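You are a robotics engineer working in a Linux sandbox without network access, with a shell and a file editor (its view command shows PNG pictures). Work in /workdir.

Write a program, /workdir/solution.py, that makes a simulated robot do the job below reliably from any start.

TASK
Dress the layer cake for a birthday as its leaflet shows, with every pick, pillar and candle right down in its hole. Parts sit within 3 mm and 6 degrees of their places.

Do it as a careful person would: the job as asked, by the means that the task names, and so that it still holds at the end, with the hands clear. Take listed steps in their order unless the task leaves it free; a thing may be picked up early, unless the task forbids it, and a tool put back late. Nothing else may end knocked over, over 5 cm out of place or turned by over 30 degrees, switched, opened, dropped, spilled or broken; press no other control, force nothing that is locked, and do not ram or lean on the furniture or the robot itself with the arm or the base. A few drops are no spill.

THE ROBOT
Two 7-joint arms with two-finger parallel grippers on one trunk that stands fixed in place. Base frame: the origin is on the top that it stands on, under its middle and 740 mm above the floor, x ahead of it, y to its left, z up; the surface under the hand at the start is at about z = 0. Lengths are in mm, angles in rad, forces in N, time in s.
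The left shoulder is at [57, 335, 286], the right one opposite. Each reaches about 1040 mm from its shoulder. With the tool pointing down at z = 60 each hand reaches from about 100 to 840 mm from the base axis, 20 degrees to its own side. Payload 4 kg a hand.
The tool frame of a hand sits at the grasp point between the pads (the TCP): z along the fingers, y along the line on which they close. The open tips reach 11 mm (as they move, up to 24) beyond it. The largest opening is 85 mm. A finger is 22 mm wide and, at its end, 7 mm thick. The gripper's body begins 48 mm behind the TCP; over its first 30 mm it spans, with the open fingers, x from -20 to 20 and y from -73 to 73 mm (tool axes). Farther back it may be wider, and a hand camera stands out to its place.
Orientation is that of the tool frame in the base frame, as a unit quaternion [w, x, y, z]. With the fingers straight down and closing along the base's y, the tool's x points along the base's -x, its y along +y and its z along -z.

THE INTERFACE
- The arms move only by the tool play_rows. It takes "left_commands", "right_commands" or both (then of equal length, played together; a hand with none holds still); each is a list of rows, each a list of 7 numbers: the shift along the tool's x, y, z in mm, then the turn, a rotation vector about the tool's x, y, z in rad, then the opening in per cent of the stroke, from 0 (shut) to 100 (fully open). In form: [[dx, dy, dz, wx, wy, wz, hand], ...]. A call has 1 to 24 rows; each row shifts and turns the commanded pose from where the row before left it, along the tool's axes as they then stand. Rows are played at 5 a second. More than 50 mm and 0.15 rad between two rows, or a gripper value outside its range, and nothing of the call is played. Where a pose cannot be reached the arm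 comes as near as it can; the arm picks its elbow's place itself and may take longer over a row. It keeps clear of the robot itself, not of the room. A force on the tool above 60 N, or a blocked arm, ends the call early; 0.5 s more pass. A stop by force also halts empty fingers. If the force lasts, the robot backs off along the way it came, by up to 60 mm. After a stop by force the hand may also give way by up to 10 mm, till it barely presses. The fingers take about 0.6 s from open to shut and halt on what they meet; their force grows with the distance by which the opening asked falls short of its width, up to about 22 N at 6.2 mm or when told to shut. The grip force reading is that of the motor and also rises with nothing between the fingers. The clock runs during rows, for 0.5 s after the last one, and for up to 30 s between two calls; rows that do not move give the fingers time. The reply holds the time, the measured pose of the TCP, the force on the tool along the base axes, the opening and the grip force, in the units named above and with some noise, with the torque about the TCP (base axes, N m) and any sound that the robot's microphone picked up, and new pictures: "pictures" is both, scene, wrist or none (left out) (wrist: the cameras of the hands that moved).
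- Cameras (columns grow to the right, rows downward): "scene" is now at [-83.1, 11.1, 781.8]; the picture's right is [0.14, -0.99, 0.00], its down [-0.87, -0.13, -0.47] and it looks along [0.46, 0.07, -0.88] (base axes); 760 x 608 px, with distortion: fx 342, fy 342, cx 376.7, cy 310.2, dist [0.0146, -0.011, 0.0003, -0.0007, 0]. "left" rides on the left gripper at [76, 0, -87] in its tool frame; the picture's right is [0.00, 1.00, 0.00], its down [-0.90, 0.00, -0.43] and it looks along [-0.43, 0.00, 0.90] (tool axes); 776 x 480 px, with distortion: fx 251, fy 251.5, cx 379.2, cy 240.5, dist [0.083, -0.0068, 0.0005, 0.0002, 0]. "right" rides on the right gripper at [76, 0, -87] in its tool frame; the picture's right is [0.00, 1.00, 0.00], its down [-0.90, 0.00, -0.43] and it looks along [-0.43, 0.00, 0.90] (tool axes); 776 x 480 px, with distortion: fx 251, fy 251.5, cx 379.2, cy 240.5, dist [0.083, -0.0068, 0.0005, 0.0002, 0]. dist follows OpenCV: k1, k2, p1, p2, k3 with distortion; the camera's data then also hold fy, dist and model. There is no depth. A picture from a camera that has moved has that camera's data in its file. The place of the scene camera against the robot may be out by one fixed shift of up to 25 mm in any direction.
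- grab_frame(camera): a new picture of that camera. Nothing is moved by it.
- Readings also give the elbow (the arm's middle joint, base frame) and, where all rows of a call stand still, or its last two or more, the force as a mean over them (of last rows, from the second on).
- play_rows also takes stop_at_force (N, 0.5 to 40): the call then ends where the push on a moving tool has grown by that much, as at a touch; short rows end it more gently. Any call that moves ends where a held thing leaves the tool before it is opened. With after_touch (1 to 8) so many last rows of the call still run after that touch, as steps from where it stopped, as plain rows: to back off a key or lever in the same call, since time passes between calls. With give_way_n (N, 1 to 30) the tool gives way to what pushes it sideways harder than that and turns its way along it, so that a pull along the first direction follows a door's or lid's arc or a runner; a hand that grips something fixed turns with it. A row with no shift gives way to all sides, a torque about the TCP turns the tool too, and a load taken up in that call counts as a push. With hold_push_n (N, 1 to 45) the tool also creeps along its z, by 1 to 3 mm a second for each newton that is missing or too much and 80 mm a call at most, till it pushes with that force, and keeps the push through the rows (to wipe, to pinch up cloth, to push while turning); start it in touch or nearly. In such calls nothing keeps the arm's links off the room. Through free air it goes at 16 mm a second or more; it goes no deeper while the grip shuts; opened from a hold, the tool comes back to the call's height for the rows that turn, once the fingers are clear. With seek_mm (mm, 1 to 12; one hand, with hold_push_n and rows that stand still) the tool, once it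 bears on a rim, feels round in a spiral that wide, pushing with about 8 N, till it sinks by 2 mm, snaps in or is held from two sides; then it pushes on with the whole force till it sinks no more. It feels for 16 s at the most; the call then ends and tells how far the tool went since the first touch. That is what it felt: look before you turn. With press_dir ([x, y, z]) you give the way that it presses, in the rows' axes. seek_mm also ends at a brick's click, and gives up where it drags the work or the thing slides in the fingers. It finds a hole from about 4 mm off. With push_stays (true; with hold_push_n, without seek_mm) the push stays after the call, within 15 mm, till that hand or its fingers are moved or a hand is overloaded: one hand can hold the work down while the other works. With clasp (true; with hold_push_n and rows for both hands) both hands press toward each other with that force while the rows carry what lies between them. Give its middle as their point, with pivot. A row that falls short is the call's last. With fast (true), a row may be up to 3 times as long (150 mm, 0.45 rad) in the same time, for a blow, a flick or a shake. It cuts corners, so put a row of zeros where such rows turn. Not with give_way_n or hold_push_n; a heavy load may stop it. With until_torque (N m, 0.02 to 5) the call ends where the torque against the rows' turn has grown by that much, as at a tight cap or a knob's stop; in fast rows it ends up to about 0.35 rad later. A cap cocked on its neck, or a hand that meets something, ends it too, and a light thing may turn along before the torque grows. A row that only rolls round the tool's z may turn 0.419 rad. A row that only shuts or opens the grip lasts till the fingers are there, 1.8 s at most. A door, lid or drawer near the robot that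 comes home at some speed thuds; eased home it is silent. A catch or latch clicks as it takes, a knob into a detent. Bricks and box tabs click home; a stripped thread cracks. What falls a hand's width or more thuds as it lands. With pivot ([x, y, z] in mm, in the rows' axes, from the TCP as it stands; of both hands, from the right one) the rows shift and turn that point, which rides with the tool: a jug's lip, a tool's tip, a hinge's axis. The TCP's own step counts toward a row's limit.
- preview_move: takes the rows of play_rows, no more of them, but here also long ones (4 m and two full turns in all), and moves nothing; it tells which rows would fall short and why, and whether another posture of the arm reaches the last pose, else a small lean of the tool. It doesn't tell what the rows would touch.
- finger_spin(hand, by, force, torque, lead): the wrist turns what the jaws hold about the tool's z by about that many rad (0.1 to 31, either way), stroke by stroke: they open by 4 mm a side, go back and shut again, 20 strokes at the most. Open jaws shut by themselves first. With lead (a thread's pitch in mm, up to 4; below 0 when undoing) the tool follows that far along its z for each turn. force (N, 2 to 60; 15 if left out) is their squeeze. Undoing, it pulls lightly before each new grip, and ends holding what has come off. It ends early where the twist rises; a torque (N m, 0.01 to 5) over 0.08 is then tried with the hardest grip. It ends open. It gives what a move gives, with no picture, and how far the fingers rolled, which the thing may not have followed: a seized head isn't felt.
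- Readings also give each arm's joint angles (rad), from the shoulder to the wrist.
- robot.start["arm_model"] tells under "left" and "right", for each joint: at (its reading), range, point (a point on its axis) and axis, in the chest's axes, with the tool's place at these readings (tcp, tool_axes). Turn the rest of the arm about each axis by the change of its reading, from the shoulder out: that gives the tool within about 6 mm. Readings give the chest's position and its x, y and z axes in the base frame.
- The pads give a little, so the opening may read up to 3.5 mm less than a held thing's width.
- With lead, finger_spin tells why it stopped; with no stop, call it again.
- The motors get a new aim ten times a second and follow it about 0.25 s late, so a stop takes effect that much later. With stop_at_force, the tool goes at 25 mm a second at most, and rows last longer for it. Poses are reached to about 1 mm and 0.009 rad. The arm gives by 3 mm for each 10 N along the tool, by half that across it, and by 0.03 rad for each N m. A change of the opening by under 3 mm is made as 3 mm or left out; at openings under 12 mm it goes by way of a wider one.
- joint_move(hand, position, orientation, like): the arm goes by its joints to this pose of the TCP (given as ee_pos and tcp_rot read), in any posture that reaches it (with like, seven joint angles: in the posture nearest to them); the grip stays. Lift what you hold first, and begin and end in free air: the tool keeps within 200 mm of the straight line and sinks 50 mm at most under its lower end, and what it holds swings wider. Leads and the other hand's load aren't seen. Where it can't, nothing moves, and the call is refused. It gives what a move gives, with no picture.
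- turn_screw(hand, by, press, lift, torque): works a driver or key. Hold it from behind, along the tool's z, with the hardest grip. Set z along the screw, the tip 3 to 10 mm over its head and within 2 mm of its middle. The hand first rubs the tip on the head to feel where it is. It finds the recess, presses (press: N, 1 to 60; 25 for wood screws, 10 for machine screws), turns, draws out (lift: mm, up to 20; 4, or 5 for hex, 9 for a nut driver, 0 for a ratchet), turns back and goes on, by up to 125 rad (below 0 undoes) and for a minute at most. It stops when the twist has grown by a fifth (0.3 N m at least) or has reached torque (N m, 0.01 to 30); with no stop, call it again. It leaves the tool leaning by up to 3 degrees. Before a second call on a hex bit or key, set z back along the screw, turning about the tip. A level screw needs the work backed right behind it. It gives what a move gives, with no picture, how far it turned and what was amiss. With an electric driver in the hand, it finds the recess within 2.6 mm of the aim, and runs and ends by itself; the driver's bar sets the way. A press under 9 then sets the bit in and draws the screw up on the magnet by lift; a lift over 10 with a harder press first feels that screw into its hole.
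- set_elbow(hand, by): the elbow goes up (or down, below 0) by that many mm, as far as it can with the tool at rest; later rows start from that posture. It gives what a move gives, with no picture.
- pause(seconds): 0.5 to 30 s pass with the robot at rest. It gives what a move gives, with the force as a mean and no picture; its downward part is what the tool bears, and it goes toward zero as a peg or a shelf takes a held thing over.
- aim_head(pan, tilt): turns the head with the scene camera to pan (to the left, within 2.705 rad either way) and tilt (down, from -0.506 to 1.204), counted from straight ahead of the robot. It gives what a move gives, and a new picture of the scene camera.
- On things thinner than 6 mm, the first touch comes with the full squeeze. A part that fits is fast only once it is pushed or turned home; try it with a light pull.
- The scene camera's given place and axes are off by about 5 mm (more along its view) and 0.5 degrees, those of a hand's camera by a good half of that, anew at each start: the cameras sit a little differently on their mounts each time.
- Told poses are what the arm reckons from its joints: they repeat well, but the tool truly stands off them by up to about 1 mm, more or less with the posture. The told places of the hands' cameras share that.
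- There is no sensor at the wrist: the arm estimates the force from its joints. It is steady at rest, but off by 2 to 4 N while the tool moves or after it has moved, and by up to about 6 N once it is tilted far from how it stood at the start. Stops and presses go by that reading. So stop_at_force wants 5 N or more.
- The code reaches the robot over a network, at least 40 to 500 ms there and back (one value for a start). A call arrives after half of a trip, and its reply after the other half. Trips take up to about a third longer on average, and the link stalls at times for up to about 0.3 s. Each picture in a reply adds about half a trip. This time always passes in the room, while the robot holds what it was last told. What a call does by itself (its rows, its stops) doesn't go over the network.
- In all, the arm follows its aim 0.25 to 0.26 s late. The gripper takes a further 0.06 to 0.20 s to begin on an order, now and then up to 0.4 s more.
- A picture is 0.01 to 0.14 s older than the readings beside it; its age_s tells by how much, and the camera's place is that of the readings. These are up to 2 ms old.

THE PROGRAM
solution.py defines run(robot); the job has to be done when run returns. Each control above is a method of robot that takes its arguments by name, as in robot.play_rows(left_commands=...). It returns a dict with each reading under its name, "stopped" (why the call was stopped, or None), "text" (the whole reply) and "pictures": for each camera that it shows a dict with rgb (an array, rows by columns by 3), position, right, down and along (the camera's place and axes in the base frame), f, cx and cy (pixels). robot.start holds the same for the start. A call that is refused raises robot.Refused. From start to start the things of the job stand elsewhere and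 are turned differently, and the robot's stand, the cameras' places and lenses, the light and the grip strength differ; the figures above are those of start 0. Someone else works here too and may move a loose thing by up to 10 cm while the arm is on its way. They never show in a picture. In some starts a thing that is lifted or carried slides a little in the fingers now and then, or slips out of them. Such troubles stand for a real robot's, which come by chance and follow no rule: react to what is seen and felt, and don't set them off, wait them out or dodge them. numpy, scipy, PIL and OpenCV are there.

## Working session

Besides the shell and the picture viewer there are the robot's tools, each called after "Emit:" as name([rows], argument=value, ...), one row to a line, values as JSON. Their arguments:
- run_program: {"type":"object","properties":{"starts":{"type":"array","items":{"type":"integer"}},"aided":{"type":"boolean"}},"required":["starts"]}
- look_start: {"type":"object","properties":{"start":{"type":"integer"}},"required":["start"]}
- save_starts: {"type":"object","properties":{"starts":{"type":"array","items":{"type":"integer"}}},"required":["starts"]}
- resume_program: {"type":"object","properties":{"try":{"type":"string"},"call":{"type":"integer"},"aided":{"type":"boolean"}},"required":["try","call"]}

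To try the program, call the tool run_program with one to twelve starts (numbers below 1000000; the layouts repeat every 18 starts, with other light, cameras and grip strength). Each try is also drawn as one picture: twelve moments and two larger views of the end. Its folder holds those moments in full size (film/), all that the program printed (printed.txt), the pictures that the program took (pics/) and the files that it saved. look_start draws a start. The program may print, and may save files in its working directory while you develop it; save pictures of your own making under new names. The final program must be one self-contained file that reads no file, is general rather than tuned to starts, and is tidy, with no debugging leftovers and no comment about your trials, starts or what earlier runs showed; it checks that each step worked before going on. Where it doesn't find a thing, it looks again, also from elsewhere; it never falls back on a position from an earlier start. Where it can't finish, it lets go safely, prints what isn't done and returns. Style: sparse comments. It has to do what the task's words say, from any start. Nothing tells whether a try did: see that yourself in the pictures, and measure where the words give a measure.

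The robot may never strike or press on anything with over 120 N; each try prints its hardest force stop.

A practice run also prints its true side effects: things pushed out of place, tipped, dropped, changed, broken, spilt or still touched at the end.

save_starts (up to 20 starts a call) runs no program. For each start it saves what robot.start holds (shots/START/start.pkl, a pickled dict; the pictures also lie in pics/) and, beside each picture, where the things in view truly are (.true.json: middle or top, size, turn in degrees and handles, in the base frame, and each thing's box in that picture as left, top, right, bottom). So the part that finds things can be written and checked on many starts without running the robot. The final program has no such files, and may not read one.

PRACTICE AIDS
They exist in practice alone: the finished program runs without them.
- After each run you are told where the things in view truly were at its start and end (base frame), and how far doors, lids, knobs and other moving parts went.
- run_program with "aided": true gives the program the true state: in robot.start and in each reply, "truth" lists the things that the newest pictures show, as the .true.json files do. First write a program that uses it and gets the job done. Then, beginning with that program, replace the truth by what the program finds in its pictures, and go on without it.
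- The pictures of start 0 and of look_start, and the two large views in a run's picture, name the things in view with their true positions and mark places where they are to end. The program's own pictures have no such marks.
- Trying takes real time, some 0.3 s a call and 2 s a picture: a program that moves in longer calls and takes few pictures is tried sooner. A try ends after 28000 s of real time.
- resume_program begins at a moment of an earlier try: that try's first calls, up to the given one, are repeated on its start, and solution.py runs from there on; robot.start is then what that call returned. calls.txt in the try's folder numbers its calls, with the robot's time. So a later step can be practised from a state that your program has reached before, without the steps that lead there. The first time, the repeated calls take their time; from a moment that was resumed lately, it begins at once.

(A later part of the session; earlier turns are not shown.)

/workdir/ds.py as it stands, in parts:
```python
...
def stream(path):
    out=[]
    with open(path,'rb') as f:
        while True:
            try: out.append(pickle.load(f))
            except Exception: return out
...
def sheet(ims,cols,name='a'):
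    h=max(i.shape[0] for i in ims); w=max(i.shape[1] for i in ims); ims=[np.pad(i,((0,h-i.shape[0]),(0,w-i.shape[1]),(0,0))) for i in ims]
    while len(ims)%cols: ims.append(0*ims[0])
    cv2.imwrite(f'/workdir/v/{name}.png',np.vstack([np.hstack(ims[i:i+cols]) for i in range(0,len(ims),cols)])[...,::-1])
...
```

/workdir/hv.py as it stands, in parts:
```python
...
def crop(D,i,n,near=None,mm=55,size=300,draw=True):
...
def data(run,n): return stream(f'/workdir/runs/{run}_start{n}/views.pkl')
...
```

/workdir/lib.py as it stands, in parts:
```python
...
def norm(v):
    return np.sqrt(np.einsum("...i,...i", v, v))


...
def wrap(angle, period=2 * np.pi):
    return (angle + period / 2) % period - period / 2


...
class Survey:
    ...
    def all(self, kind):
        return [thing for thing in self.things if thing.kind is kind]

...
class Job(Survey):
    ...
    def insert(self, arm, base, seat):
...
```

View /workdir/v/a.png

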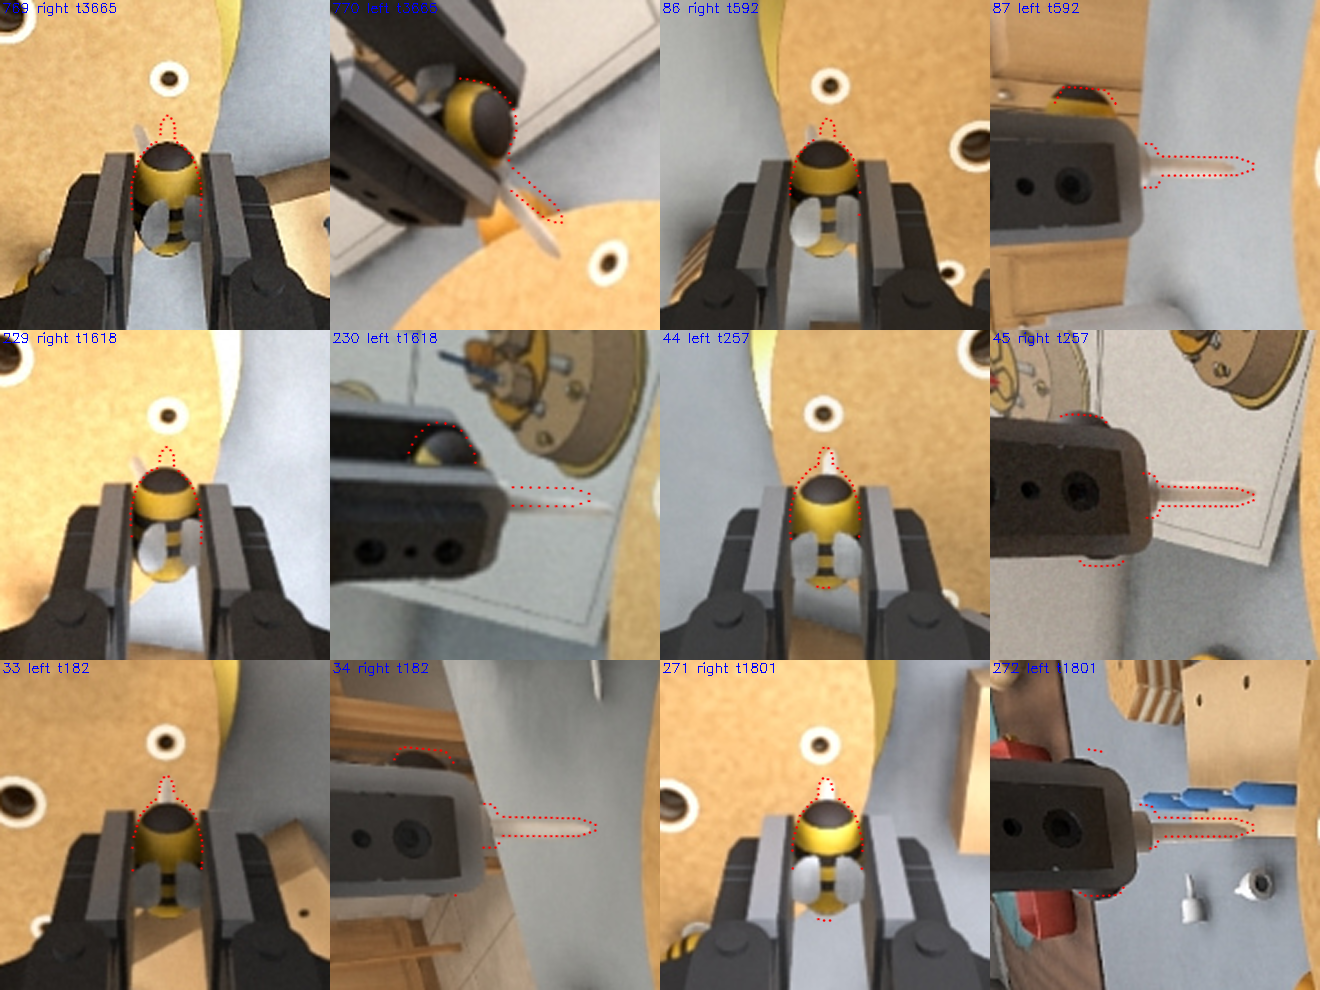

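```bash
cd /workdir && cat > t/e4.py <<'E'
import sys; sys.path.insert(0,'/workdir')
from hv import *
import collections
C=collections.defaultdict(collections.Counter)
for n in range(6):
    for d in data('019',n):
        if all(a['held'] is None for a in d['arms']):
            for t in d['truth'] or []:
                if t['centre'][2]>60 or 'hive' in t['name']: C[t['name']][(t['tilt'],t['centre'][2],tuple(t['foot_top_z']),tuple(t['size']))]+=1
for k in C: print(k,C[k].most_common(3))
E
python t/e4.py; python t/e3.py plate all;  python t/e3.py pillar; python t/e3.py hexagon all | cut -c1-110
```

```text
sugar bee [((0, 75.0, (52.0, 99.0), (28.0, 16.0, 47.0)), 3982), ((90, 86.0, (78.0, 94.0), (28.0, 16.0, 47.0)), 14), ((79, 84.0, (71.0, 96.0), (28.0, 16.0, 47.0)), 5)]
sugar beehive [((0, 17.0, (0.0, 34.0), (32.0, 32.0, 34.0)), 55), ((0, 196.0, (179.0, 213.0), (32.0, 32.0, 34.0)), 25)]
cake leaflet [((0, 133.0, (0.0, 265.0), (420.0, 193.0, 265.0)), 5)]
cake pillar [((0, 87.0, (44.0, 130.0), (22.0, 22.0, 86.0)), 851)]
honeycomb plate [((0, 157.0, (120.0, 193.0), (154.0, 154.0, 73.0)), 570)]
hexagon cake [((0, 152.0, (134.0, 170.0), (50.0, 58.0, 36.0)), 963), ((5, 154.0, (134.0, 174.0), (50.0, 58.0, 36.0)), 59), ((5, 154.0, (133.0, 175.0), (50.0, 58.0, 36.0)), 12)]
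candle holder [((0, 169.0, (152.0, 185.0), (16.0, 16.0, 33.0)), 368), ((0, 165.0, (149.0, 182.0), (16.0, 16.0, 33.0)), 8), ((0, 163.0, (147.0, 180.0), (16.0, 16.0, 33.0)), 2)]
birthday candle [((0, 203.0, (173.0, 232.0), (8.0, 8.0, 59.0)), 97), ((0, 199.0, (170.0, 229.0), (8.0, 8.0, 59.0)), 8), ((0, 197.0, (168.0, 227.0), (8.0, 8.0, 59.0)), 2)]
0 v1138 1st p12 c12.2 m 0.56 [ 0.9 -0.1  1.4] y 155.0 tilt 1 | f7.3 z190 t1 w12.2
0 v1140      m 0.57 [ 1.3 -0.3  1.1] y 154.0 tilt 1 | f-2.4 z157 t0 w12.2
0 v1153 1st p12 c12.2 m 0.51 [ 1.2 -0.5  1.2] y 162.0 tilt 1 | f8.9 z192 t1 w12.2
0 v1155      m 0.53 [ 0.8 -0.5 -0.3] y 161.0 tilt 1 | f9.7 z191 t0 w12.2
0 v1157      m 0.50 [0.9 0.  0.5] y 161.0 tilt 1 | f8.1 z192 t1 w12.2
0 v1159      m 0.50 [0.8 0.1 0.6] y 161.0 tilt 1 | f8.9 z192 t1 w12.2
0 v1165      m 0.52 [0.4 0.2 0.3] y 154.0 tilt 1 |  z156 t0 w12.2
0 v1171      m 0.51 [ 0.6 -0.2  0.2] y 154.0 tilt 0 | f-1.6 z157 t0 w12.2
1 v323 1st p12 c12.0 m 0.61 [ 1.  -0.1  1.3] y 155.0 tilt 1 | f8.9 z191 t0 w12.0
1 v325      m 0.60 [ 0.7 -0.2  0.5] y 153.0 tilt 0 | f-0.8 z157 t0 w12.0
1 v329      m 0.60 [ 0.6 -0.3  0.3] y 156.0 tilt 0 | f8.9 z191 t0 w12.0
1 v333      m 0.61 [ 1.  -0.1  1. ] y 159.0 tilt 1 | f9.7 z191 t1 w12.0
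1 v335      m 0.61 [0.3 0.2 0.7] y 159.0 tilt 1 | f8.9 z191 t0 w12.0
1 v337      m 0.60 [ 0.9 -0.1 -0.1] y 160.0 tilt 1 | f8.9 z191 t0 w12.0
1 v339      m 0.60 [1.1 0.4 0.3] y 163.0 tilt 0 | f-1.6 z157 t0 w12.0
2 v343 1st p12 c12.1 m 0.63 [-0.3  0.7  0.6] y -89.0 tilt 0 | f-0.8 z157 t0 w12.1
3 v270 1st p12 c12.1 m 0.60 [ 0.9  0.7 -0.3] y -100.0 tilt 0 | f9.7 z189 t0 w12.1
3 v272      m 0.59 [1.4 0.7 0.5] y -101.0 tilt 0 | f8.9 z189 t0 w12.1
3 v274      m 0.61 [1.3 1.1 0.1] y -101.0 tilt 0 | f7.3 z189 t1 w12.1
3 v276      m 0.59 [1.5 0.3 0. ] y -103.0 tilt 0 | f10.5 z189 t0 w12.1
3 v278      m 0.59 [ 1.1  0.3 -0.2] y -103.0 tilt 1 | f7.3 z190 t0 w12.1
3 v280      m 0.57 [ 1.3  0.6 -0.3] y -103.0 tilt 1 | f9.7 z190 t0 w12.1
3 v282      m 0.58 [1.6 1.  0.1] y -103.0 tilt 0 | f8.1 z191 t0 w12.1
3 v284      m 0.59 [ 0.9  1.  -0.2] y -103.0 tilt 0 | f9.7 z191 t0 w12.1
3 v286      m 0.58 [2.  0.7 0.3] y -103.0 tilt 0 | f10.5 z191 t0 w12.1
3 v288      m 0.59 [ 2.3  0.7 -0.4] y -105.0 tilt 0 | s3.7 z207 t6 w12.1
3 v294      m 0.56 [0.7 0.7 1.1] y -111.0 tilt 0 | f-1.6 z157 t0 w12.1
4 v343 1st p12 c12.1 m 0.56 [0.6 0.3 0.7] y -58.0 tilt 1 | f-1.6 z157 t0 w12.1
4 v356 1st p12 c12.1 m 0.57 [1.4 0.5 0.4] y -51.0 tilt 1 | f9.7 z191 t1 w12.1
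4 v358      m 0.58 [0.7 0.8 0.6] y -49.0 tilt 1 | f8.9 z191 t1 w12.1
4 v360      m 0.57 [ 1.2  1.1 -0. ] y -49.0 tilt 1 | f9.7 z191 t1 w12.1
4 v362      m 0.56 [1.  1.2 0.9] y -48.0 tilt 1 | f8.9 z191 t1 w12.1
4 v364      m 0.55 [1.7 0.9 0.9] y -49.0 tilt 1 |  z155 t2 w12.1
4 v375 1st p12 c11.5 m 0.55 [0.9 0.3 0.6] y -49.0 tilt 1 | f10.5 z190 t1 w11.5
4 v377      m 0.55 [ 1.6 -0.6  0.3] y -49.0 tilt 0 | f8.9 z191 t0 w11.5
4 v379      m 0.55 [ 1.4 -0.8 -0. ] y -49.0 tilt 0 | f9.7 z190 t0 w11.5
4 v381      m 0.53 [ 2.  -0.3  0.9] y -50.0 tilt 0 | f9.7 z191 t0 w11.5
4 v383      m 0.53 [ 1.7 -0.1  0.9] y -50.0 tilt 0 | f8.9 z189 t0 w11.5
4 v385      m 0.53 [ 1.5 -0.3  0.5] y -50.0 tilt 0 | f10.5 z188 t0 w11.5
4 v387      m 0.53 [ 1.2 -0.  -0. ] y -49.0 tilt 0 | f9.7 z188 t0 w11.5
4 v389      m 0.52 [ 1.4 -0.1  0.6] y -48.0 tilt 0 | f8.9 z189 t0 w11.5
4 v391      m 0.53 [1.9 0.  0.3] y -48.0 tilt 1 |  z155 t5 w12.1
4 v399      m 0.55 [2.1 0.3 1.1] y -49.0 tilt 1 | f9.7 z190 t1 w12.1
4 v405      m 0.52 [ 2.4 -0.3  0.1] y -55.0 tilt 1 | f8.9 z190 t0 w12.1
4 v411      m 0.58 [ 0.9 -0.9  0.3] y -63.0 tilt 0 | f8.9 z189 t0 w12.1
4 v413      m 0.56 [ 1.  -0.3  0.1] y -61.0 tilt 0 | f-0.8 z157 t0 w12.1
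5 v362 1st p12 c12.0 m 0.52 [-0.3 -1.   1.6] y 29.0 tilt 1 | f-1.6 z157 t0 w12.0
0 v1099 1st h12 c12.2 tk18.9 m 0.66 [ 0.7 -0.7  0.5] y 2.0 tilt 0 | f-0.8 z87 t0 w18.2
0 v1113 1st h12 c11.5 tk18.2 m 0.60 [0.5 0.3 0.8] y 81.0 tilt 0 | f-0.8 z87 t0 w18.2
0 v1125 1st p22 c18.9 m 0.58 [ 0.  -0.3  1. ] y 13.0 tilt 0 | f-0.8 z87 t0 w18.9
1 v285 1st p22 c18.8 m 0.57 [ 0.5 -0.9  0.4] y 164.0 tilt 0 | f-0.0 z87 t0 w18.4
1 v296 1st p22 c18.0 m 0.66 [0.2 1.5 1. ] y -76.0 tilt 0 | f-0.0 z87 t0 w18.0
1 v308 1st p22 c19.2 m 0.69 [ 0.8 -0.  -0.1] y -144.0 tilt 0 | f-2.4 z86 t0 w19.2
2 v307 1st h12 c11.7 tk18.7 m 0.70 [-0.1  0.6  0.7] y -89.0 tilt 0 | f-0.0 z87 t0 w18.3
2 v321 1st p22 c19.1 m 0.72 [1.1 0.3 0.5] y -115.0 tilt 1 | f-1.6 z87 t0 w18.7
2 v333 1st p22 c18.7 m 0.64 [ 0.5 -0.4  0.6] y -12.0 tilt 0 | f0.8 z87 t0 w17.9
3 v235 1st h12 c11.7 tk19.1 m 0.63 [-0.4  0.  -0.2] y -85.0 tilt 1 | f-0.8 z87 t1 w19.1
3 v247 1st p22 c19.1 m 0.69 [-0.  -0.4 -0. ] y -117.0 tilt 1 | f-0.0 z87 t0 w19.1
3 v259 1st p22 c19.1 m 0.53 [-0.8  1.1  1.9] y -107.0 tilt 1 | f-0.8 z87 t0 w19.1
4 v311 1st h12 c12.1 tk19.6 m 0.58 [0.  1.1 0.7] y 81.0 tilt 1 |  z86 t0 w19.3
4 v322 1st p22 c19.6 m 0.62 [0.3 0.2 0.7] y -85.0 tilt 0 | f-2.4 z86 t0 w19.6
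4 v333 1st p22 c18.7 m 0.58 [-0.3 -0.7  1.2] y 147.0 tilt 1 | f-0.8 z87 t0 w18.4
5 v325 1st h12 c11.7 tk19.5 m 0.58 [-0.6 -0.9  1.6] y 115.0 tilt 0 | f-2.4 z86 t0 w19.2
5 v339 1st h12 c12.0 tk18.3 m 0.58 [-0.7  0.4  0.6] y 40.0 tilt 1 | f-0.8 z86 t0 w18.0
5 v351 1st p22 c19.2 m 0.59 [-0.3 -0.8  1.7] y -14.0 tilt 1 | f-0.8 z86 t1 w18.9
0 v1188 1st p50 c46.7 m 0.50 [ 2.  -1.9  0.2] y -25.0 tilt 3 |  z154 t3 w44.8
1 v354 1st p50 c45.6 m 0.52 [ 1.4 -1.8 -0.6] y 105.0 tilt 1 |  z154 t5 w45.6
1 v360      m 0.53 [ 2.  -1.8 -0.6] y 105.0 tilt 2 | f0.8 z155 t5 w45.6
1 v366      m 0.57 [ 1.7 -1.4 -1.4] y 106.0 tilt 4 |  z154 t5 w45.6
1 v387 1st p50 c45.1 m 0.51 [ 0.3 -2.2  1. ] y -76.0 tilt 3 |  z154 t3 w45.1
1 v391      m 0.58 [-0.1 -2.8  0.8] y -75.0 tilt 3 |  z154 t4 w45.6
1 v411 1st p50 c44.9 m 0.43 [-0.2 -0.7  0.5] y -72.0 tilt 4 |  z154 t5 w44.9
1 v417      m 0.48 [-0.1  1.1 -1. ] y -74.0 tilt 4 | f3.1 z180 t5 w44.9
1 v419      m 0.51 [ 1.1  0.9 -1.1] y -74.0 tilt 4 |  z155 t6 w44.9
1 v425      m 0.53 [ 0.9  1.  -0.8] y -75.0 tilt 3 |  z154 t4 w44.9
1 v431      m 0.53 [ 0.8  0.9 -1.1] y -74.0 tilt 3 |  z154 t5 w44.9
1 v435      m 0.51 [2.  3.2 1.9] y -74.0 tilt 1 |  z154 t4 w44.9
1 v450 1st p50 c45.1 m 0.45 [ 1.9 -0.9  0.9] y -136.0 tilt 3 | f-0.8 z153 t2 w45.6
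2 v358 1st p50 c47.2 m 0.52 [ 2.2  0.5 -1. ] y -90.0 tilt 2 |  z152 t0 w45.2
2 v373 1st p50 c45.6 m 0.52 [-1.   0.4 -2.1] y -29.0 tilt 1 |  z154 t5 w45.6
2 v379      m 0.50 [-2.1  0.8 -1.5] y -29.0 tilt 2 | f4.7 z179 t4 w45.2
2 v381      m 0.49 [-1.6  1.7 -1.3] y -29.0 tilt 3 |  z154 t5 w46.0
2 v385      m 0.47 [-4.8  1.1  1.5] y -29.0 tilt 1 | f-0.8 z155 t5 w45.2
2 v389      m 0.49 [-3.1  0.9 -1.2] y -28.0 tilt 3 |  z155 t6 w45.6
2 v413 1st p50 c48.4 m 0.51 [-0.1 -1.2 -1.7] y -29.0 tilt 1 | f3.1 z179 t0 w45.2
2 v415      m 0.51 [-0.5  0.5 -1.8] y -29.0 tilt 0 |  z152 t0 w45.6
2 v419      m 0.53 [-1.1  0.2 -1.7] y -29.0 tilt 1 |  z152 t0 w45.2
2 v423      m 0.50 [-0.7  1.2 -1.6] y -28.0 tilt 2 |  z154 t5 w45.2
2 v441 1st p50 c46.0 m 0.49 [-0.2  0.5 -2.2] y 152.0 tilt 2 |  z152 t0 w46.4
2 v445      m 0.51 [-0.7  0.9 -1.9] y 153.0 tilt 1 |  z152 t0 w46.0
2 v469 1st p50 c45.6 m 0.49 [ 0.9 -1.4  0.5] y 92.0 tilt 2 |  z155 t6 w46.0
2 v473      m 0.59 [ 1.3 -2.1  0.6] y 93.0 tilt 2 |  z155 t7 w45.6
2 v477      m 0.61 [ 2.3 -3.7  1.2] y 92.0 tilt 2 |  z155 t6 w45.6
2 v496 1st p50 c44.9 m 0.52 [ 1.2 -2.   0. ] y 37.0 tilt 5 |  z155 t7 w44.9
2 v502      m 0.54 [2.1 0.3 0.3] y 33.0 tilt 4 | f-0.0 z152 t1 w45.2
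3 v309 1st p50 c43.7 m 0.51 [ 1.6 -0.6 -0.1] y -52.0 tilt 2 |  z152 t1 w44.1
3 v324 1st p50 c44.5 m 0.52 [ 0.3 -1.   0.2] y -112.0 tilt 2 |  z152 t0 w44.9
3 v341 1st p50 c44.5 m 0.47 [ 3.5  1.2 -1.4] y 65.0 tilt 2 |  z154 t5 w44.5
3 v347      m 0.50 [ 3.2  0.3 -2.3] y 64.0 tilt 4 | f2.4 z181 t5 w44.5
3 v371 1st p50 c45.2 m 0.51 [ 2.1  1.1 -5.4] y 8.0 tilt 5 |  z154 t4 w45.2
3 v377      m 0.55 [ 3.9  1.5 -2.2] y 7.0 tilt 1 |  z155 t6 w45.2
3 v383      m 0.57 [ 4.1  0.9 -0.1] y 6.0 tilt 1 |  z156 t0 w44.9
3 v387      m 0.56 [ 4.9  0.5 -0.3] y 7.0 tilt 1 |  z154 t5 w45.2
4 v428 1st p50 c44.8 m 0.44 [ 1.6 -0.  -1.2] y 117.0 tilt 2 | f-0.8 z151 t2 w45.2
4 v448 1st p50 c43.6 m 0.45 [-0.3  0.  -0.9] y -61.0 tilt 2 |  z154 t4 w43.6
4 v454      m 0.43 [-0.7  0.7 -1.3] y -60.0 tilt 5 |  z154 t5 w43.9
4 v458      m 0.42 [-4.1 -2.6  5.7] y -62.0 tilt 2 |  z156 t1 w43.6
4 v474 1st p50 c44.8 m 0.45 [ 1.4  0.1 -0.4] y 122.0 tilt 3 |  z154 t5 w44.5
4 v480      m 0.48 [ 1.5 -0.4 -0.3] y 123.0 tilt 4 |  z154 t5 w44.5
5 v377 1st p50 c44.4 m 0.47 [ 0.2 -2.8 -0.9] y 89.0 tilt 3 | f0.8 z154 t5 w44.4
5 v406 1st p50 c45.3 m 0.47 [ 1.4 -1.9 -0.5] y 24.0 tilt 3 | f3.1 z180 t5 w45.3
5 v410      m 0.48 [ 1.4 -1.9 -0.9] y 26.0 tilt 2 |  z154 t4 w45.3
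5 v416      m 0.43 [2.9 4.3 4.9] y 29.0 tilt 2 |  z155 t2 w45.3
5 v432 1st p50 c45.3 m 0.48 [2.  1.1 1.3] y -153.0 tilt 2 | f-0.8 z154 t4 w45.3
5 v440      m 0.43 [2.5 1.3 7.6] y -152.0 tilt 7 |  z157 t7 w45.3
5 v448      m 0.43 [3.3 1.3 7.6] y -152.0 tilt 7 |  z157 t7 w45.3
5 v456      m 0.45 [2.8 1.2 7.5] y -153.0 tilt 7 |  z157 t7 w45.3
5 v464      m 0.43 [2.3 1.2 8. ] y -153.0 tilt 7 |  z157 t7 w45.3
5 v468      m 0.48 [-0.5  0.5  0.2] y -153.0 tilt 3 |  z154 t5 w45.3
5 v491 1st p50 c44.7 m 0.44 [-0.4 -0.1 -1.5] y -34.0 tilt 2 |  z152 t0 w44.7
```

```bash
cd /workdir && python - <<'E'
from hv import *
ims=[]
for n,v0,v in ((1,348,350),(2,352,354),(4,422,424)):
    D=data('019',n)
    g=next(a['grip'] for a in D[v0]['arms'] if a['held'] is not None)
    for i in (v-2,v,v+1):
        for a in D[i]['arms']:
            if a['held'] is not None: print(i,D[i]['view']['camera'],a['grip'][:3,3],g[:3,3])
        ims.append(crop(D,i,n,None,60,430))
sheet(ims,3)
E
```

```text
348 left [ 5.73  0.04 36.08] [ 5.73  0.04 36.08]
350 left [ 5.73  0.04 36.08] [ 5.73  0.04 36.08]
351 right [ 5.73  0.04 36.08] [ 5.73  0.04 36.08]
352 left [ 0.23  0.03 34.76] [ 0.23  0.03 34.76]
354 left [ 0.23  0.03 34.76] [ 0.23  0.03 34.76]
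355 right [ 0.23  0.03 34.76] [ 0.23  0.03 34.76]
422 left [ 0.02 -0.01 35.68] [ 0.02 -0.01 35.68]
424 left [ 0.02 -0.01 35.68] [ 0.02 -0.01 35.68]
425 right [ 0.02 -0.01 35.68] [ 0.02 -0.01 35.68]
```

View /workdir/v/a.png

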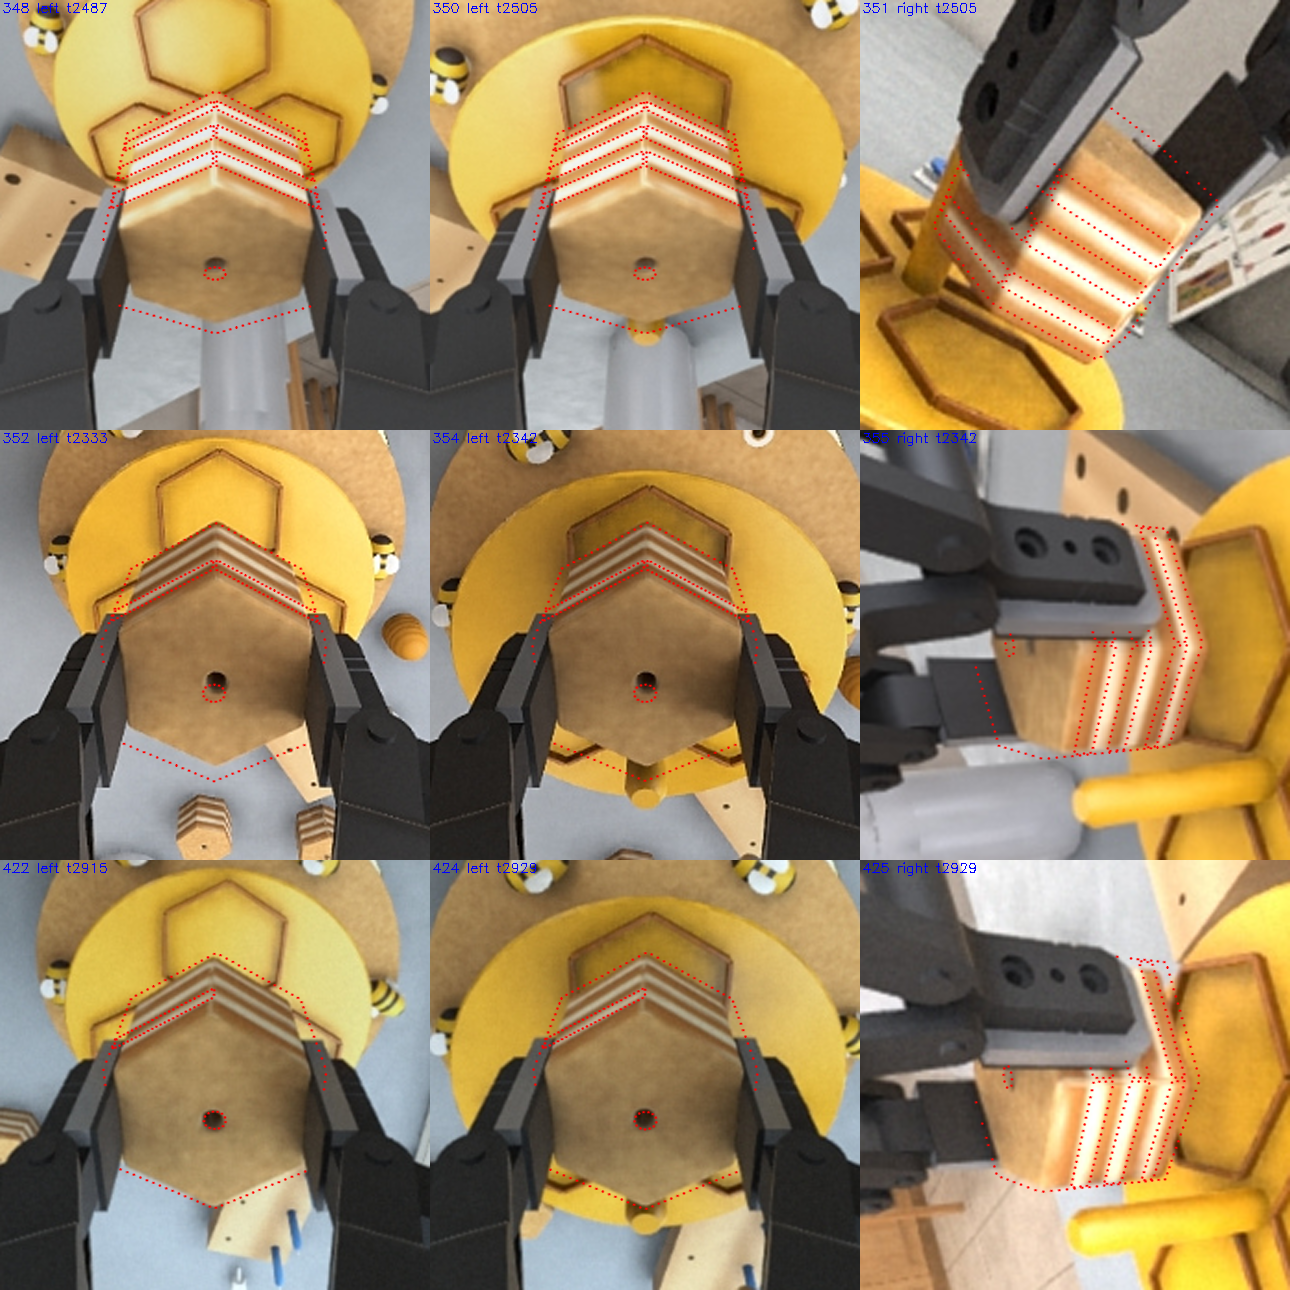

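```bash
cd /workdir && awk '/== plate/{f=1} /== hexagon/{f=0} f' runs/019_start1/log.txt | grep -v -E "cake 0\.|settle|side off" | cut -c1-150 | head -30; python - <<'E'
from hv import *
ims=[]
for n,v in ((1,331),(3,274),(4,383)):
    D=data('019',n)
    print([ (t['name'],t['yaw']) for t in D[v]['truth'] if 'layer' in t['name'] or 'plate' in t['name']])
    for i in (v,v+1):
        ims.append(crop(D,i,n,None,105,430))
sheet([ims[i] for i in (0,2,4,1,3,5)],3)
E
```

```text
2182 1120 313 == plate at [520.2 367.   36.5] yaw 45 tilt 0 TRUE [ 0.8 -2.   0.5] yaw -105.0 tilt 0
2195 1123 314   refit plate match 0.50 n 374 vote 0.63 shown 1.00 d [-0.  -3.7 -0. ] [-0.   0.   0.1]
2202 1125 314   plan left place w 12 gap 15.0 [-0. -0. -1.] [ 0.   0.  64.5] [-0. -0. -1.]
2205 1127 315   refit plate match 0.60 n 322 vote 0.50 shown 0.94 d [ 0.3  1.5 -0. ] [ 0.  -0.   0.2]
2209 1129 316   refit plate match 0.59 n 336 vote 0.54 shown 0.87 d [-0.  -0.1 -0. ] [ 0.  -0.   0.1]
2216 1133 316   closed 12.0 [-0.2 -0.5  0.1] [ 0.4 -0.2  0.2] at [520.3 364.8  36.4] yaw 45 tilt 0 TRUE [0.7 0.2 0.6] yaw -105.0 tilt 0
2225 1137 317   refit cake match 0.35 n 79 vote 0.36 shown 0.36 d [ 0.  -0.2  0. ] [-0.   0.   0.9]
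2234 1141 319   refit cake match 0.60 n 61 vote 0.73 shown 0.28 d [ 0.  -0.1  0. ] [-0.   0.   1.5]
2234 1141 319   grip plate match 0.59 (0.59) n 639 d [1.1 0.3 2.5] [ 0.  -0.3 -4.2]
2240 1143 321   refit cake match 0.57 n 60 vote 0.72 shown 0.27 d [-0.2 -0.   0. ] [-0.   0.   3.9]
2240 1143 321   grip plate match 0.60 (0.60) n 639 d [ 0.1  0.2 -0.3] [-0.1 -0.1 -0. ]
2245 1145 323   refit cake match 0.62 n 60 vote 0.75 shown 0.27 d [0.1 0.3 0. ] [-0.   0.  -1.1]
2245 1145 323   grip plate match 0.61 (0.61) n 641 d [-0.4 -0.1  0.3] [ 0.  -0.2 -0. ]
2252 1148 323   tip at [343.   59.1 169.7] yaw -55 tilt 1 TRUE [ 1.  -0.1  1.3] yaw 155.0 tilt 1
2260 1155 323    felt 8.899999999999995 [-2.8 -2.7 -2.9 -2.7 -2.8  0.1] [-0.5 -0.9  0.4] [-0.3  0.3 -1.4] None
2264 1158 325   refit cake match 0.61 n 60 vote 0.66 shown 0.29 d [ 0.  -0.1  0. ] [-0.   0.  -1.6]
2264 1158 325   grip plate match 0.60 (0.60) n 641 d [ 0.1 -0.1 -0. ] [ 0.  -0.5 -0.1]
2271 1161 325   tip at [342.3  59.2 170.5] yaw -57 tilt 0 TRUE [ 0.7 -0.2  0.5] yaw 153.0 tilt 0
2283 1172 325    free [-3.2 -3.3 -3.3 -3.4 -3.1 -1.8 -1.8 -1.9 -1.1 -3.5 -3.4] [ 1.   0.  -3.4] [-0.5  0.8 -0.1]
2289 1178 325    felt -0.8000000000000003 [-3.1 -2.1 -2.2 -0.1] [ 0.1 -3.6  1.2] [-0.1  0.6 -0.7] None
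2291 1179 327   refit cake match 0.60 n 76 vote 0.87 shown 0.28 d [ 0.1  0.  -0. ] [ 0. -0.  4.]
2291 1179 327   grip plate match 0.63 (0.63) n 622 d [-0.5 -0.1 -0.1] [-0.   0.3  0.1]
2291 1179 327   off [0.2 0.1 0.3] [-0.2 -0.1 -5. ]
2295 1182 329   refit cake match 0.63 n 60 vote 0.75 shown 0.28 d [-0.1 -0.1  0. ] [-0.   0.  -0.4]
2295 1182 329   grip plate match 0.60 (0.60) n 643 d [0.5 0.2 0. ] [ 0.  -0.3 -0. ]
2303 1186 329   tip at [343.4  59.3 170.7] yaw -53 tilt 0 TRUE [ 0.6 -0.3  0.3] yaw 156.0 tilt 0
2311 1193 329    felt 8.899999999999995 [-2.7 -2.8 -2.8 -2.7 -2.9 -2.2] [ 1.2 -1.1  1.4] [ 0.2  0.6 -1.5] None
2314 1196 331   refit cake match 0.61 n 60 vote 0.71 shown 0.27 d [ 0.1 -0.1  0. ] [-0.   0.   3.6]
2314 1196 331   grip plate match 0.61 (0.61) n 642 d [-0.1 -0.2 -0. ] [-0.1 -0.3 -0.2]
2320 1198 333   refit cake match 0.61 n 61 vote 0.70 shown 0.27 d [ 0.   0.2 -0. ] [0.  0.  0.3]
[('layer cake', -91.0), ('honeycomb plate', 159.0)]
[('layer cake', -95.0), ('honeycomb plate', -102.0)]
[('layer cake', 180.0), ('honeycomb plate', -50.0)]
```

View /workdir/v/a.png

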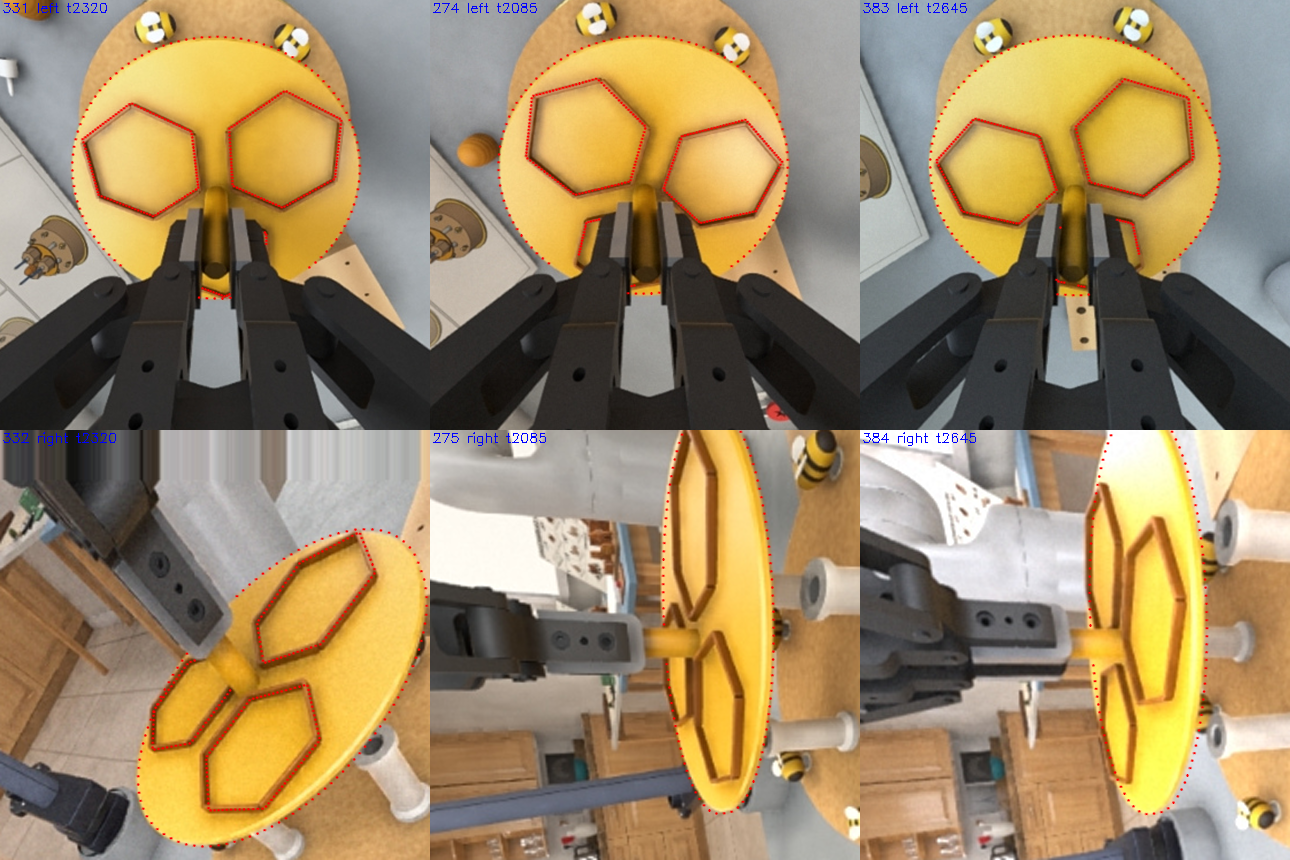

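```bash
cd /workdir && cat > t/e5.py <<'E'
import sys; sys.path.insert(0,'/workdir')
from hv import *
for n in range(6):
    D=data('019',n); cake=None; bees={}; last=None
    for i,d in enumerate(D):
        for t in d['truth'] or []:
            if t['name']=='layer cake':
                cake=t
                if last!=(t['centre'],t['yaw']): print(n,i,int(d['t']),'cake',t['centre'],t['yaw']); last=(t['centre'],t['yaw'])
        if all(a['held'] is None for a in d['arms']):
            for t in d['truth'] or []:
                if t['name']=='sugar bee' and t['centre'][2]==75:
                    r=np.subtract(t['centre'],cake['centre']); a=np.degrees(np.arctan2(r[1],r[0])); k=int(round((a-cake['yaw'])/30))%12
                    bees.setdefault(k,[]); v=(int(wrap(t['yaw']-cake['yaw']-30*k,360)))
                    if v not in bees[k]: bees[k].append(v)
    print(n,dict(sorted(bees.items())))
E
python t/e5.py; grep -c MOVED runs/019_start*/log.txt;  grep MOVED runs/019_start*/log.txt | head -20
```

```text
0 0 0 cake [335.0, 60.0, 39.0] -90.0
0 122 646 cake [335.0, 61.0, 39.0] -90.0
0 314 1617 cake [335.0, 60.0, 38.0] -90.0
0 316 1623 cake [335.0, 60.0, 39.0] -90.0
0 326 1684 cake [335.0, 60.0, 38.0] -90.0
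0 328 1690 cake [335.0, 60.0, 39.0] -90.0
0 344 1780 cake [335.0, 60.0, 39.0] -89.0
0 356 1845 cake [334.0, 60.0, 39.0] -89.0
0 364 1882 cake [333.0, 60.0, 39.0] -89.0
0 376 1958 cake [333.0, 60.0, 38.0] -89.0
0 378 1963 cake [333.0, 59.0, 39.0] -89.0
0 638 3124 cake [333.0, 59.0, 38.0] -89.0
0 640 3127 cake [333.0, 59.0, 39.0] -89.0
0 783 3757 cake [333.0, 59.0, 38.0] -89.0
0 785 3762 cake [333.0, 59.0, 39.0] -89.0
0 874 4190 cake [334.0, 59.0, 39.0] -89.0
0 880 4225 cake [334.0, 59.0, 38.0] -89.0
0 882 4230 cake [334.0, 59.0, 39.0] -89.0
0 886 4255 cake [334.0, 58.0, 39.0] -89.0
0 894 4290 cake [334.0, 59.0, 39.0] -88.0
0 898 4313 cake [334.0, 58.0, 39.0] -88.0
0 900 4318 cake [334.0, 58.0, 39.0] -89.0
0 904 4347 cake [335.0, 58.0, 39.0] -89.0
0 912 4383 cake [335.0, 59.0, 39.0] -89.0
0 1165 5576 cake [335.0, 59.0, 38.0] -89.0
0 1167 5582 cake [335.0, 59.0, 39.0] -89.0
0 {0: [-92], 2: [101], 4: [-91, -97, -96], 6: [91, 85, 58, 59, 60], 8: [92, 93, 94], 10: [90, 89]}
1 0 0 cake [343.0, 59.0, 39.0] -90.0
1 60 384 cake [343.0, 58.0, 39.0] -90.0
1 62 390 cake [343.0, 58.0, 39.0] -91.0
1 104 729 cake [343.0, 58.0, 39.0] -90.0
1 153 1100 cake [343.0, 58.0, 39.0] -91.0
1 211 1525 cake [343.0, 59.0, 39.0] -91.0
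1 308 2175 cake [343.0, 59.0, 38.0] -91.0
1 310 2182 cake [343.0, 59.0, 39.0] -91.0
1 {0: [81], 2: [-94], 4: [83, 84], 6: [-89], 8: [88, 89], 10: [-93]}
2 0 0 cake [373.0, 11.0, 39.0] -88.0
2 226 1501 cake [373.0, 12.0, 38.0] -89.0
2 228 1506 cake [373.0, 12.0, 39.0] -89.0
2 293 1982 cake [372.0, 12.0, 39.0] -89.0
2 {0: [-90], 2: [-89], 6: [86, 87], 8: [89, 90], 10: [90]}
3 0 0 cake [321.0, -16.0, 39.0] -95.0
3 90 637 cake [320.0, -16.0, 39.0] -95.0
3 92 658 cake [321.0, -16.0, 39.0] -95.0
3 102 762 cake [320.0, -16.0, 39.0] -96.0
3 180 1371 cake [321.0, -16.0, 39.0] -96.0
3 235 1798 cake [320.0, -16.0, 39.0] -96.0
3 247 1889 cake [320.0, -16.0, 39.0] -95.0
3 249 1895 cake [320.0, -17.0, 39.0] -95.0
3 {0: [90, 89], 2: [89, 88], 4: [-96, -97], 6: [89], 8: [91, 92], 10: [87, 86]}
4 0 0 cake [345.0, 77.0, 39.0] 180.0
4 84 568 cake [345.0, 77.0, 39.0] 179.0
4 99 695 cake [345.0, 77.0, 39.0] 180.0
4 120 821 cake [345.0, 77.0, 39.0] 179.0
4 144 1043 cake [344.0, 77.0, 39.0] 179.0
4 150 1098 cake [344.0, 77.0, 39.0] 180.0
4 243 1773 cake [345.0, 76.0, 39.0] 180.0
4 311 2113 cake [344.0, 77.0, 38.0] 180.0
4 313 2118 cake [344.0, 77.0, 39.0] 180.0
4 322 2187 cake [344.0, 76.0, 38.0] 180.0
4 324 2193 cake [344.0, 76.0, 39.0] 180.0
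4 364 2497 cake [344.0, 76.0, 37.0] 180.0
4 366 2504 cake [344.0, 76.0, 39.0] 180.0
4 391 2725 cake [344.0, 76.0, 36.0] 180.0
4 393 2736 cake [344.0, 76.0, 39.0] 180.0
4 {0: [87], 2: [-92], 4: [-93], 8: [-88, -89], 10: [-91]}
5 0 0 cake [285.0, 10.0, 39.0] -90.0
5 198 1143 cake [285.0, 11.0, 39.0] -91.0
5 296 1680 cake [284.0, 11.0, 38.0] -91.0
5 298 1684 cake [284.0, 11.0, 39.0] -91.0
5 325 1844 cake [284.0, 11.0, 38.0] -91.0
5 327 1850 cake [284.0, 11.0, 39.0] -91.0
5 339 1926 cake [284.0, 11.0, 38.0] -91.0
5 341 1930 cake [284.0, 11.0, 39.0] -91.0
5 {4: [90], 6: [-91, -90], 8: [-86], 10: [-93]}
runs/019_start0/log.txt:7
runs/019_start1/log.txt:0
runs/019_start2/log.txt:2
runs/019_start3/log.txt:2
runs/019_start4/log.txt:5
runs/019_start5/log.txt:1
runs/019_start0/log.txt: 726 387 142   cake 0.12 0.33 [-12.2   8.7   0. ] 60.2 MOVED
runs/019_start0/log.txt: 736 392 144   cake 0.17 0.49 [ -0.7 -16.4  -0. ] -58.9 MOVED
runs/019_start0/log.txt:2201 1333 436   cake 0.44 0.44 [ 3.4 -0.6 -0. ] -2.5 MOVED
runs/019_start0/log.txt:3160 1801 653   cake 0.33 0.30 [ 3.3 -1.1  0. ] 2.8 MOVED
runs/019_start0/log.txt:3172 1810 659   cake 0.45 0.45 [-0.1  0.5 -0. ] -2.6 MOVED
runs/019_start0/log.txt:4763 2723 1010   cake 0.33 0.31 [ 4.1 -1.1  0. ] 3.3 MOVED
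runs/019_start0/log.txt:5619 3269 1176   cake 0.43 0.43 [ 2.4 -0.5 -0. ] 3.1 MOVED
runs/019_start2/log.txt:2371 1272 363   cake 0.48 0.48 [ 2.1 -0.3 -0. ] -2.4 MOVED
runs/019_start2/log.txt:2657 1456 405   cake 0.47 0.47 [-0.1  0.2 -0. ] 3.0 MOVED
runs/019_start3/log.txt:2609 1424 353   cake 0.46 0.46 [-0.6 -2.4 -0. ] 2.5 MOVED
runs/019_start3/log.txt:2637 1437 358   cake 0.47 0.47 [ 0.1 -0.1 -0. ] -2.9 MOVED
runs/019_start4/log.txt: 247  84  43   cake 0.45 0.45 [ 2.4 -0.6 -0. ] 2.5 MOVED
runs/019_start4/log.txt:1312 691 184   cake 0.43 0.43 [ 2.  -1.7 -0. ] 3.8 MOVED
runs/019_start4/log.txt:1969 1050 287   cake 0.38 0.39 [ 0.  -1.1 -0. ] 3.3 MOVED
runs/019_start4/log.txt:3401 1933 499   cake 0.44 0.44 [ 2.6 -1.6 -0. ] 2.7 MOVED
runs/019_start4/log.txt:3434 1946 505   cake 0.44 0.44 [ 0.2 -0.1 -0. ] -3.0 MOVED
runs/019_start5/log.txt:2259 1227 400   cake 0.43 0.43 [ 2.1  0.9 -0. ] -3.5 MOVED
```

```bash
cd /workdir && cat > t/e6.py <<'E'
import sys,glob; sys.path.insert(0,'/workdir')
from hv import *
for f in sorted(glob.glob('runs/01[2-9]_start*/views.pkl')):
    D=stream(f); last={}
    for i,d in enumerate(D):
        if not isinstance(d,dict) or 'truth' not in d: break
        for t in d['truth'] or []:
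            if t['name'] in('layer cake','cake leaflet') or 'rack' in t['name'] or 'stand' in t['name'] or 'plate' in t['name'] and t['centre'][2]<40 or 'hive' in t['name'] and t['centre'][2]<18:
                k=(t['name'],tuple(t['size']))
                if k in last and (norm(np.subtract(last[k]['centre'],t['centre']))>3.5 or abs(wrap(last[k]['yaw']-t['yaw'],360))>3): print(f,i,int(d['t']),t['name'],last[k]['centre'],last[k]['yaw'],'->',t['centre'],t['yaw'])
                last[k]=t
E
python t/e6.py; grep -l -i "moved" runs/*/printed.txt runs/*/calls.txt | head; grep -h "is not where it was\|MOVED" runs/01[0-8]*/log.txt runs/01[0-8]*/printed.txt 2>/dev/null| cut -c1-100 | head -20
```

```text
runs/013_start90/views.pkl 175 903 honeycomb plate [560.0, 385.0, 37.0] -119.0 -> [304.0, -124.0, 37.0] -121.0
runs/013_start90/views.pkl 206 1091 honeycomb plate [303.0, -124.0, 37.0] -121.0 -> [311.0, -125.0, 37.0] -119.0
runs/005_start0/printed.txt
runs/006_start0/printed.txt
runs/007_start0/printed.txt
runs/008_start0/printed.txt
 740 509 143 !!  the hive is not where it was
1030 657 200 !!  the plate is not where it was
1076 683 206 !!  the plate is not where it was
 373 245  62   cake 0.49 0.49 [ 3.  -0.2 -0. ] -0.2 MOVED
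 358 178  54 !! the hexagon cake is not where it was
```

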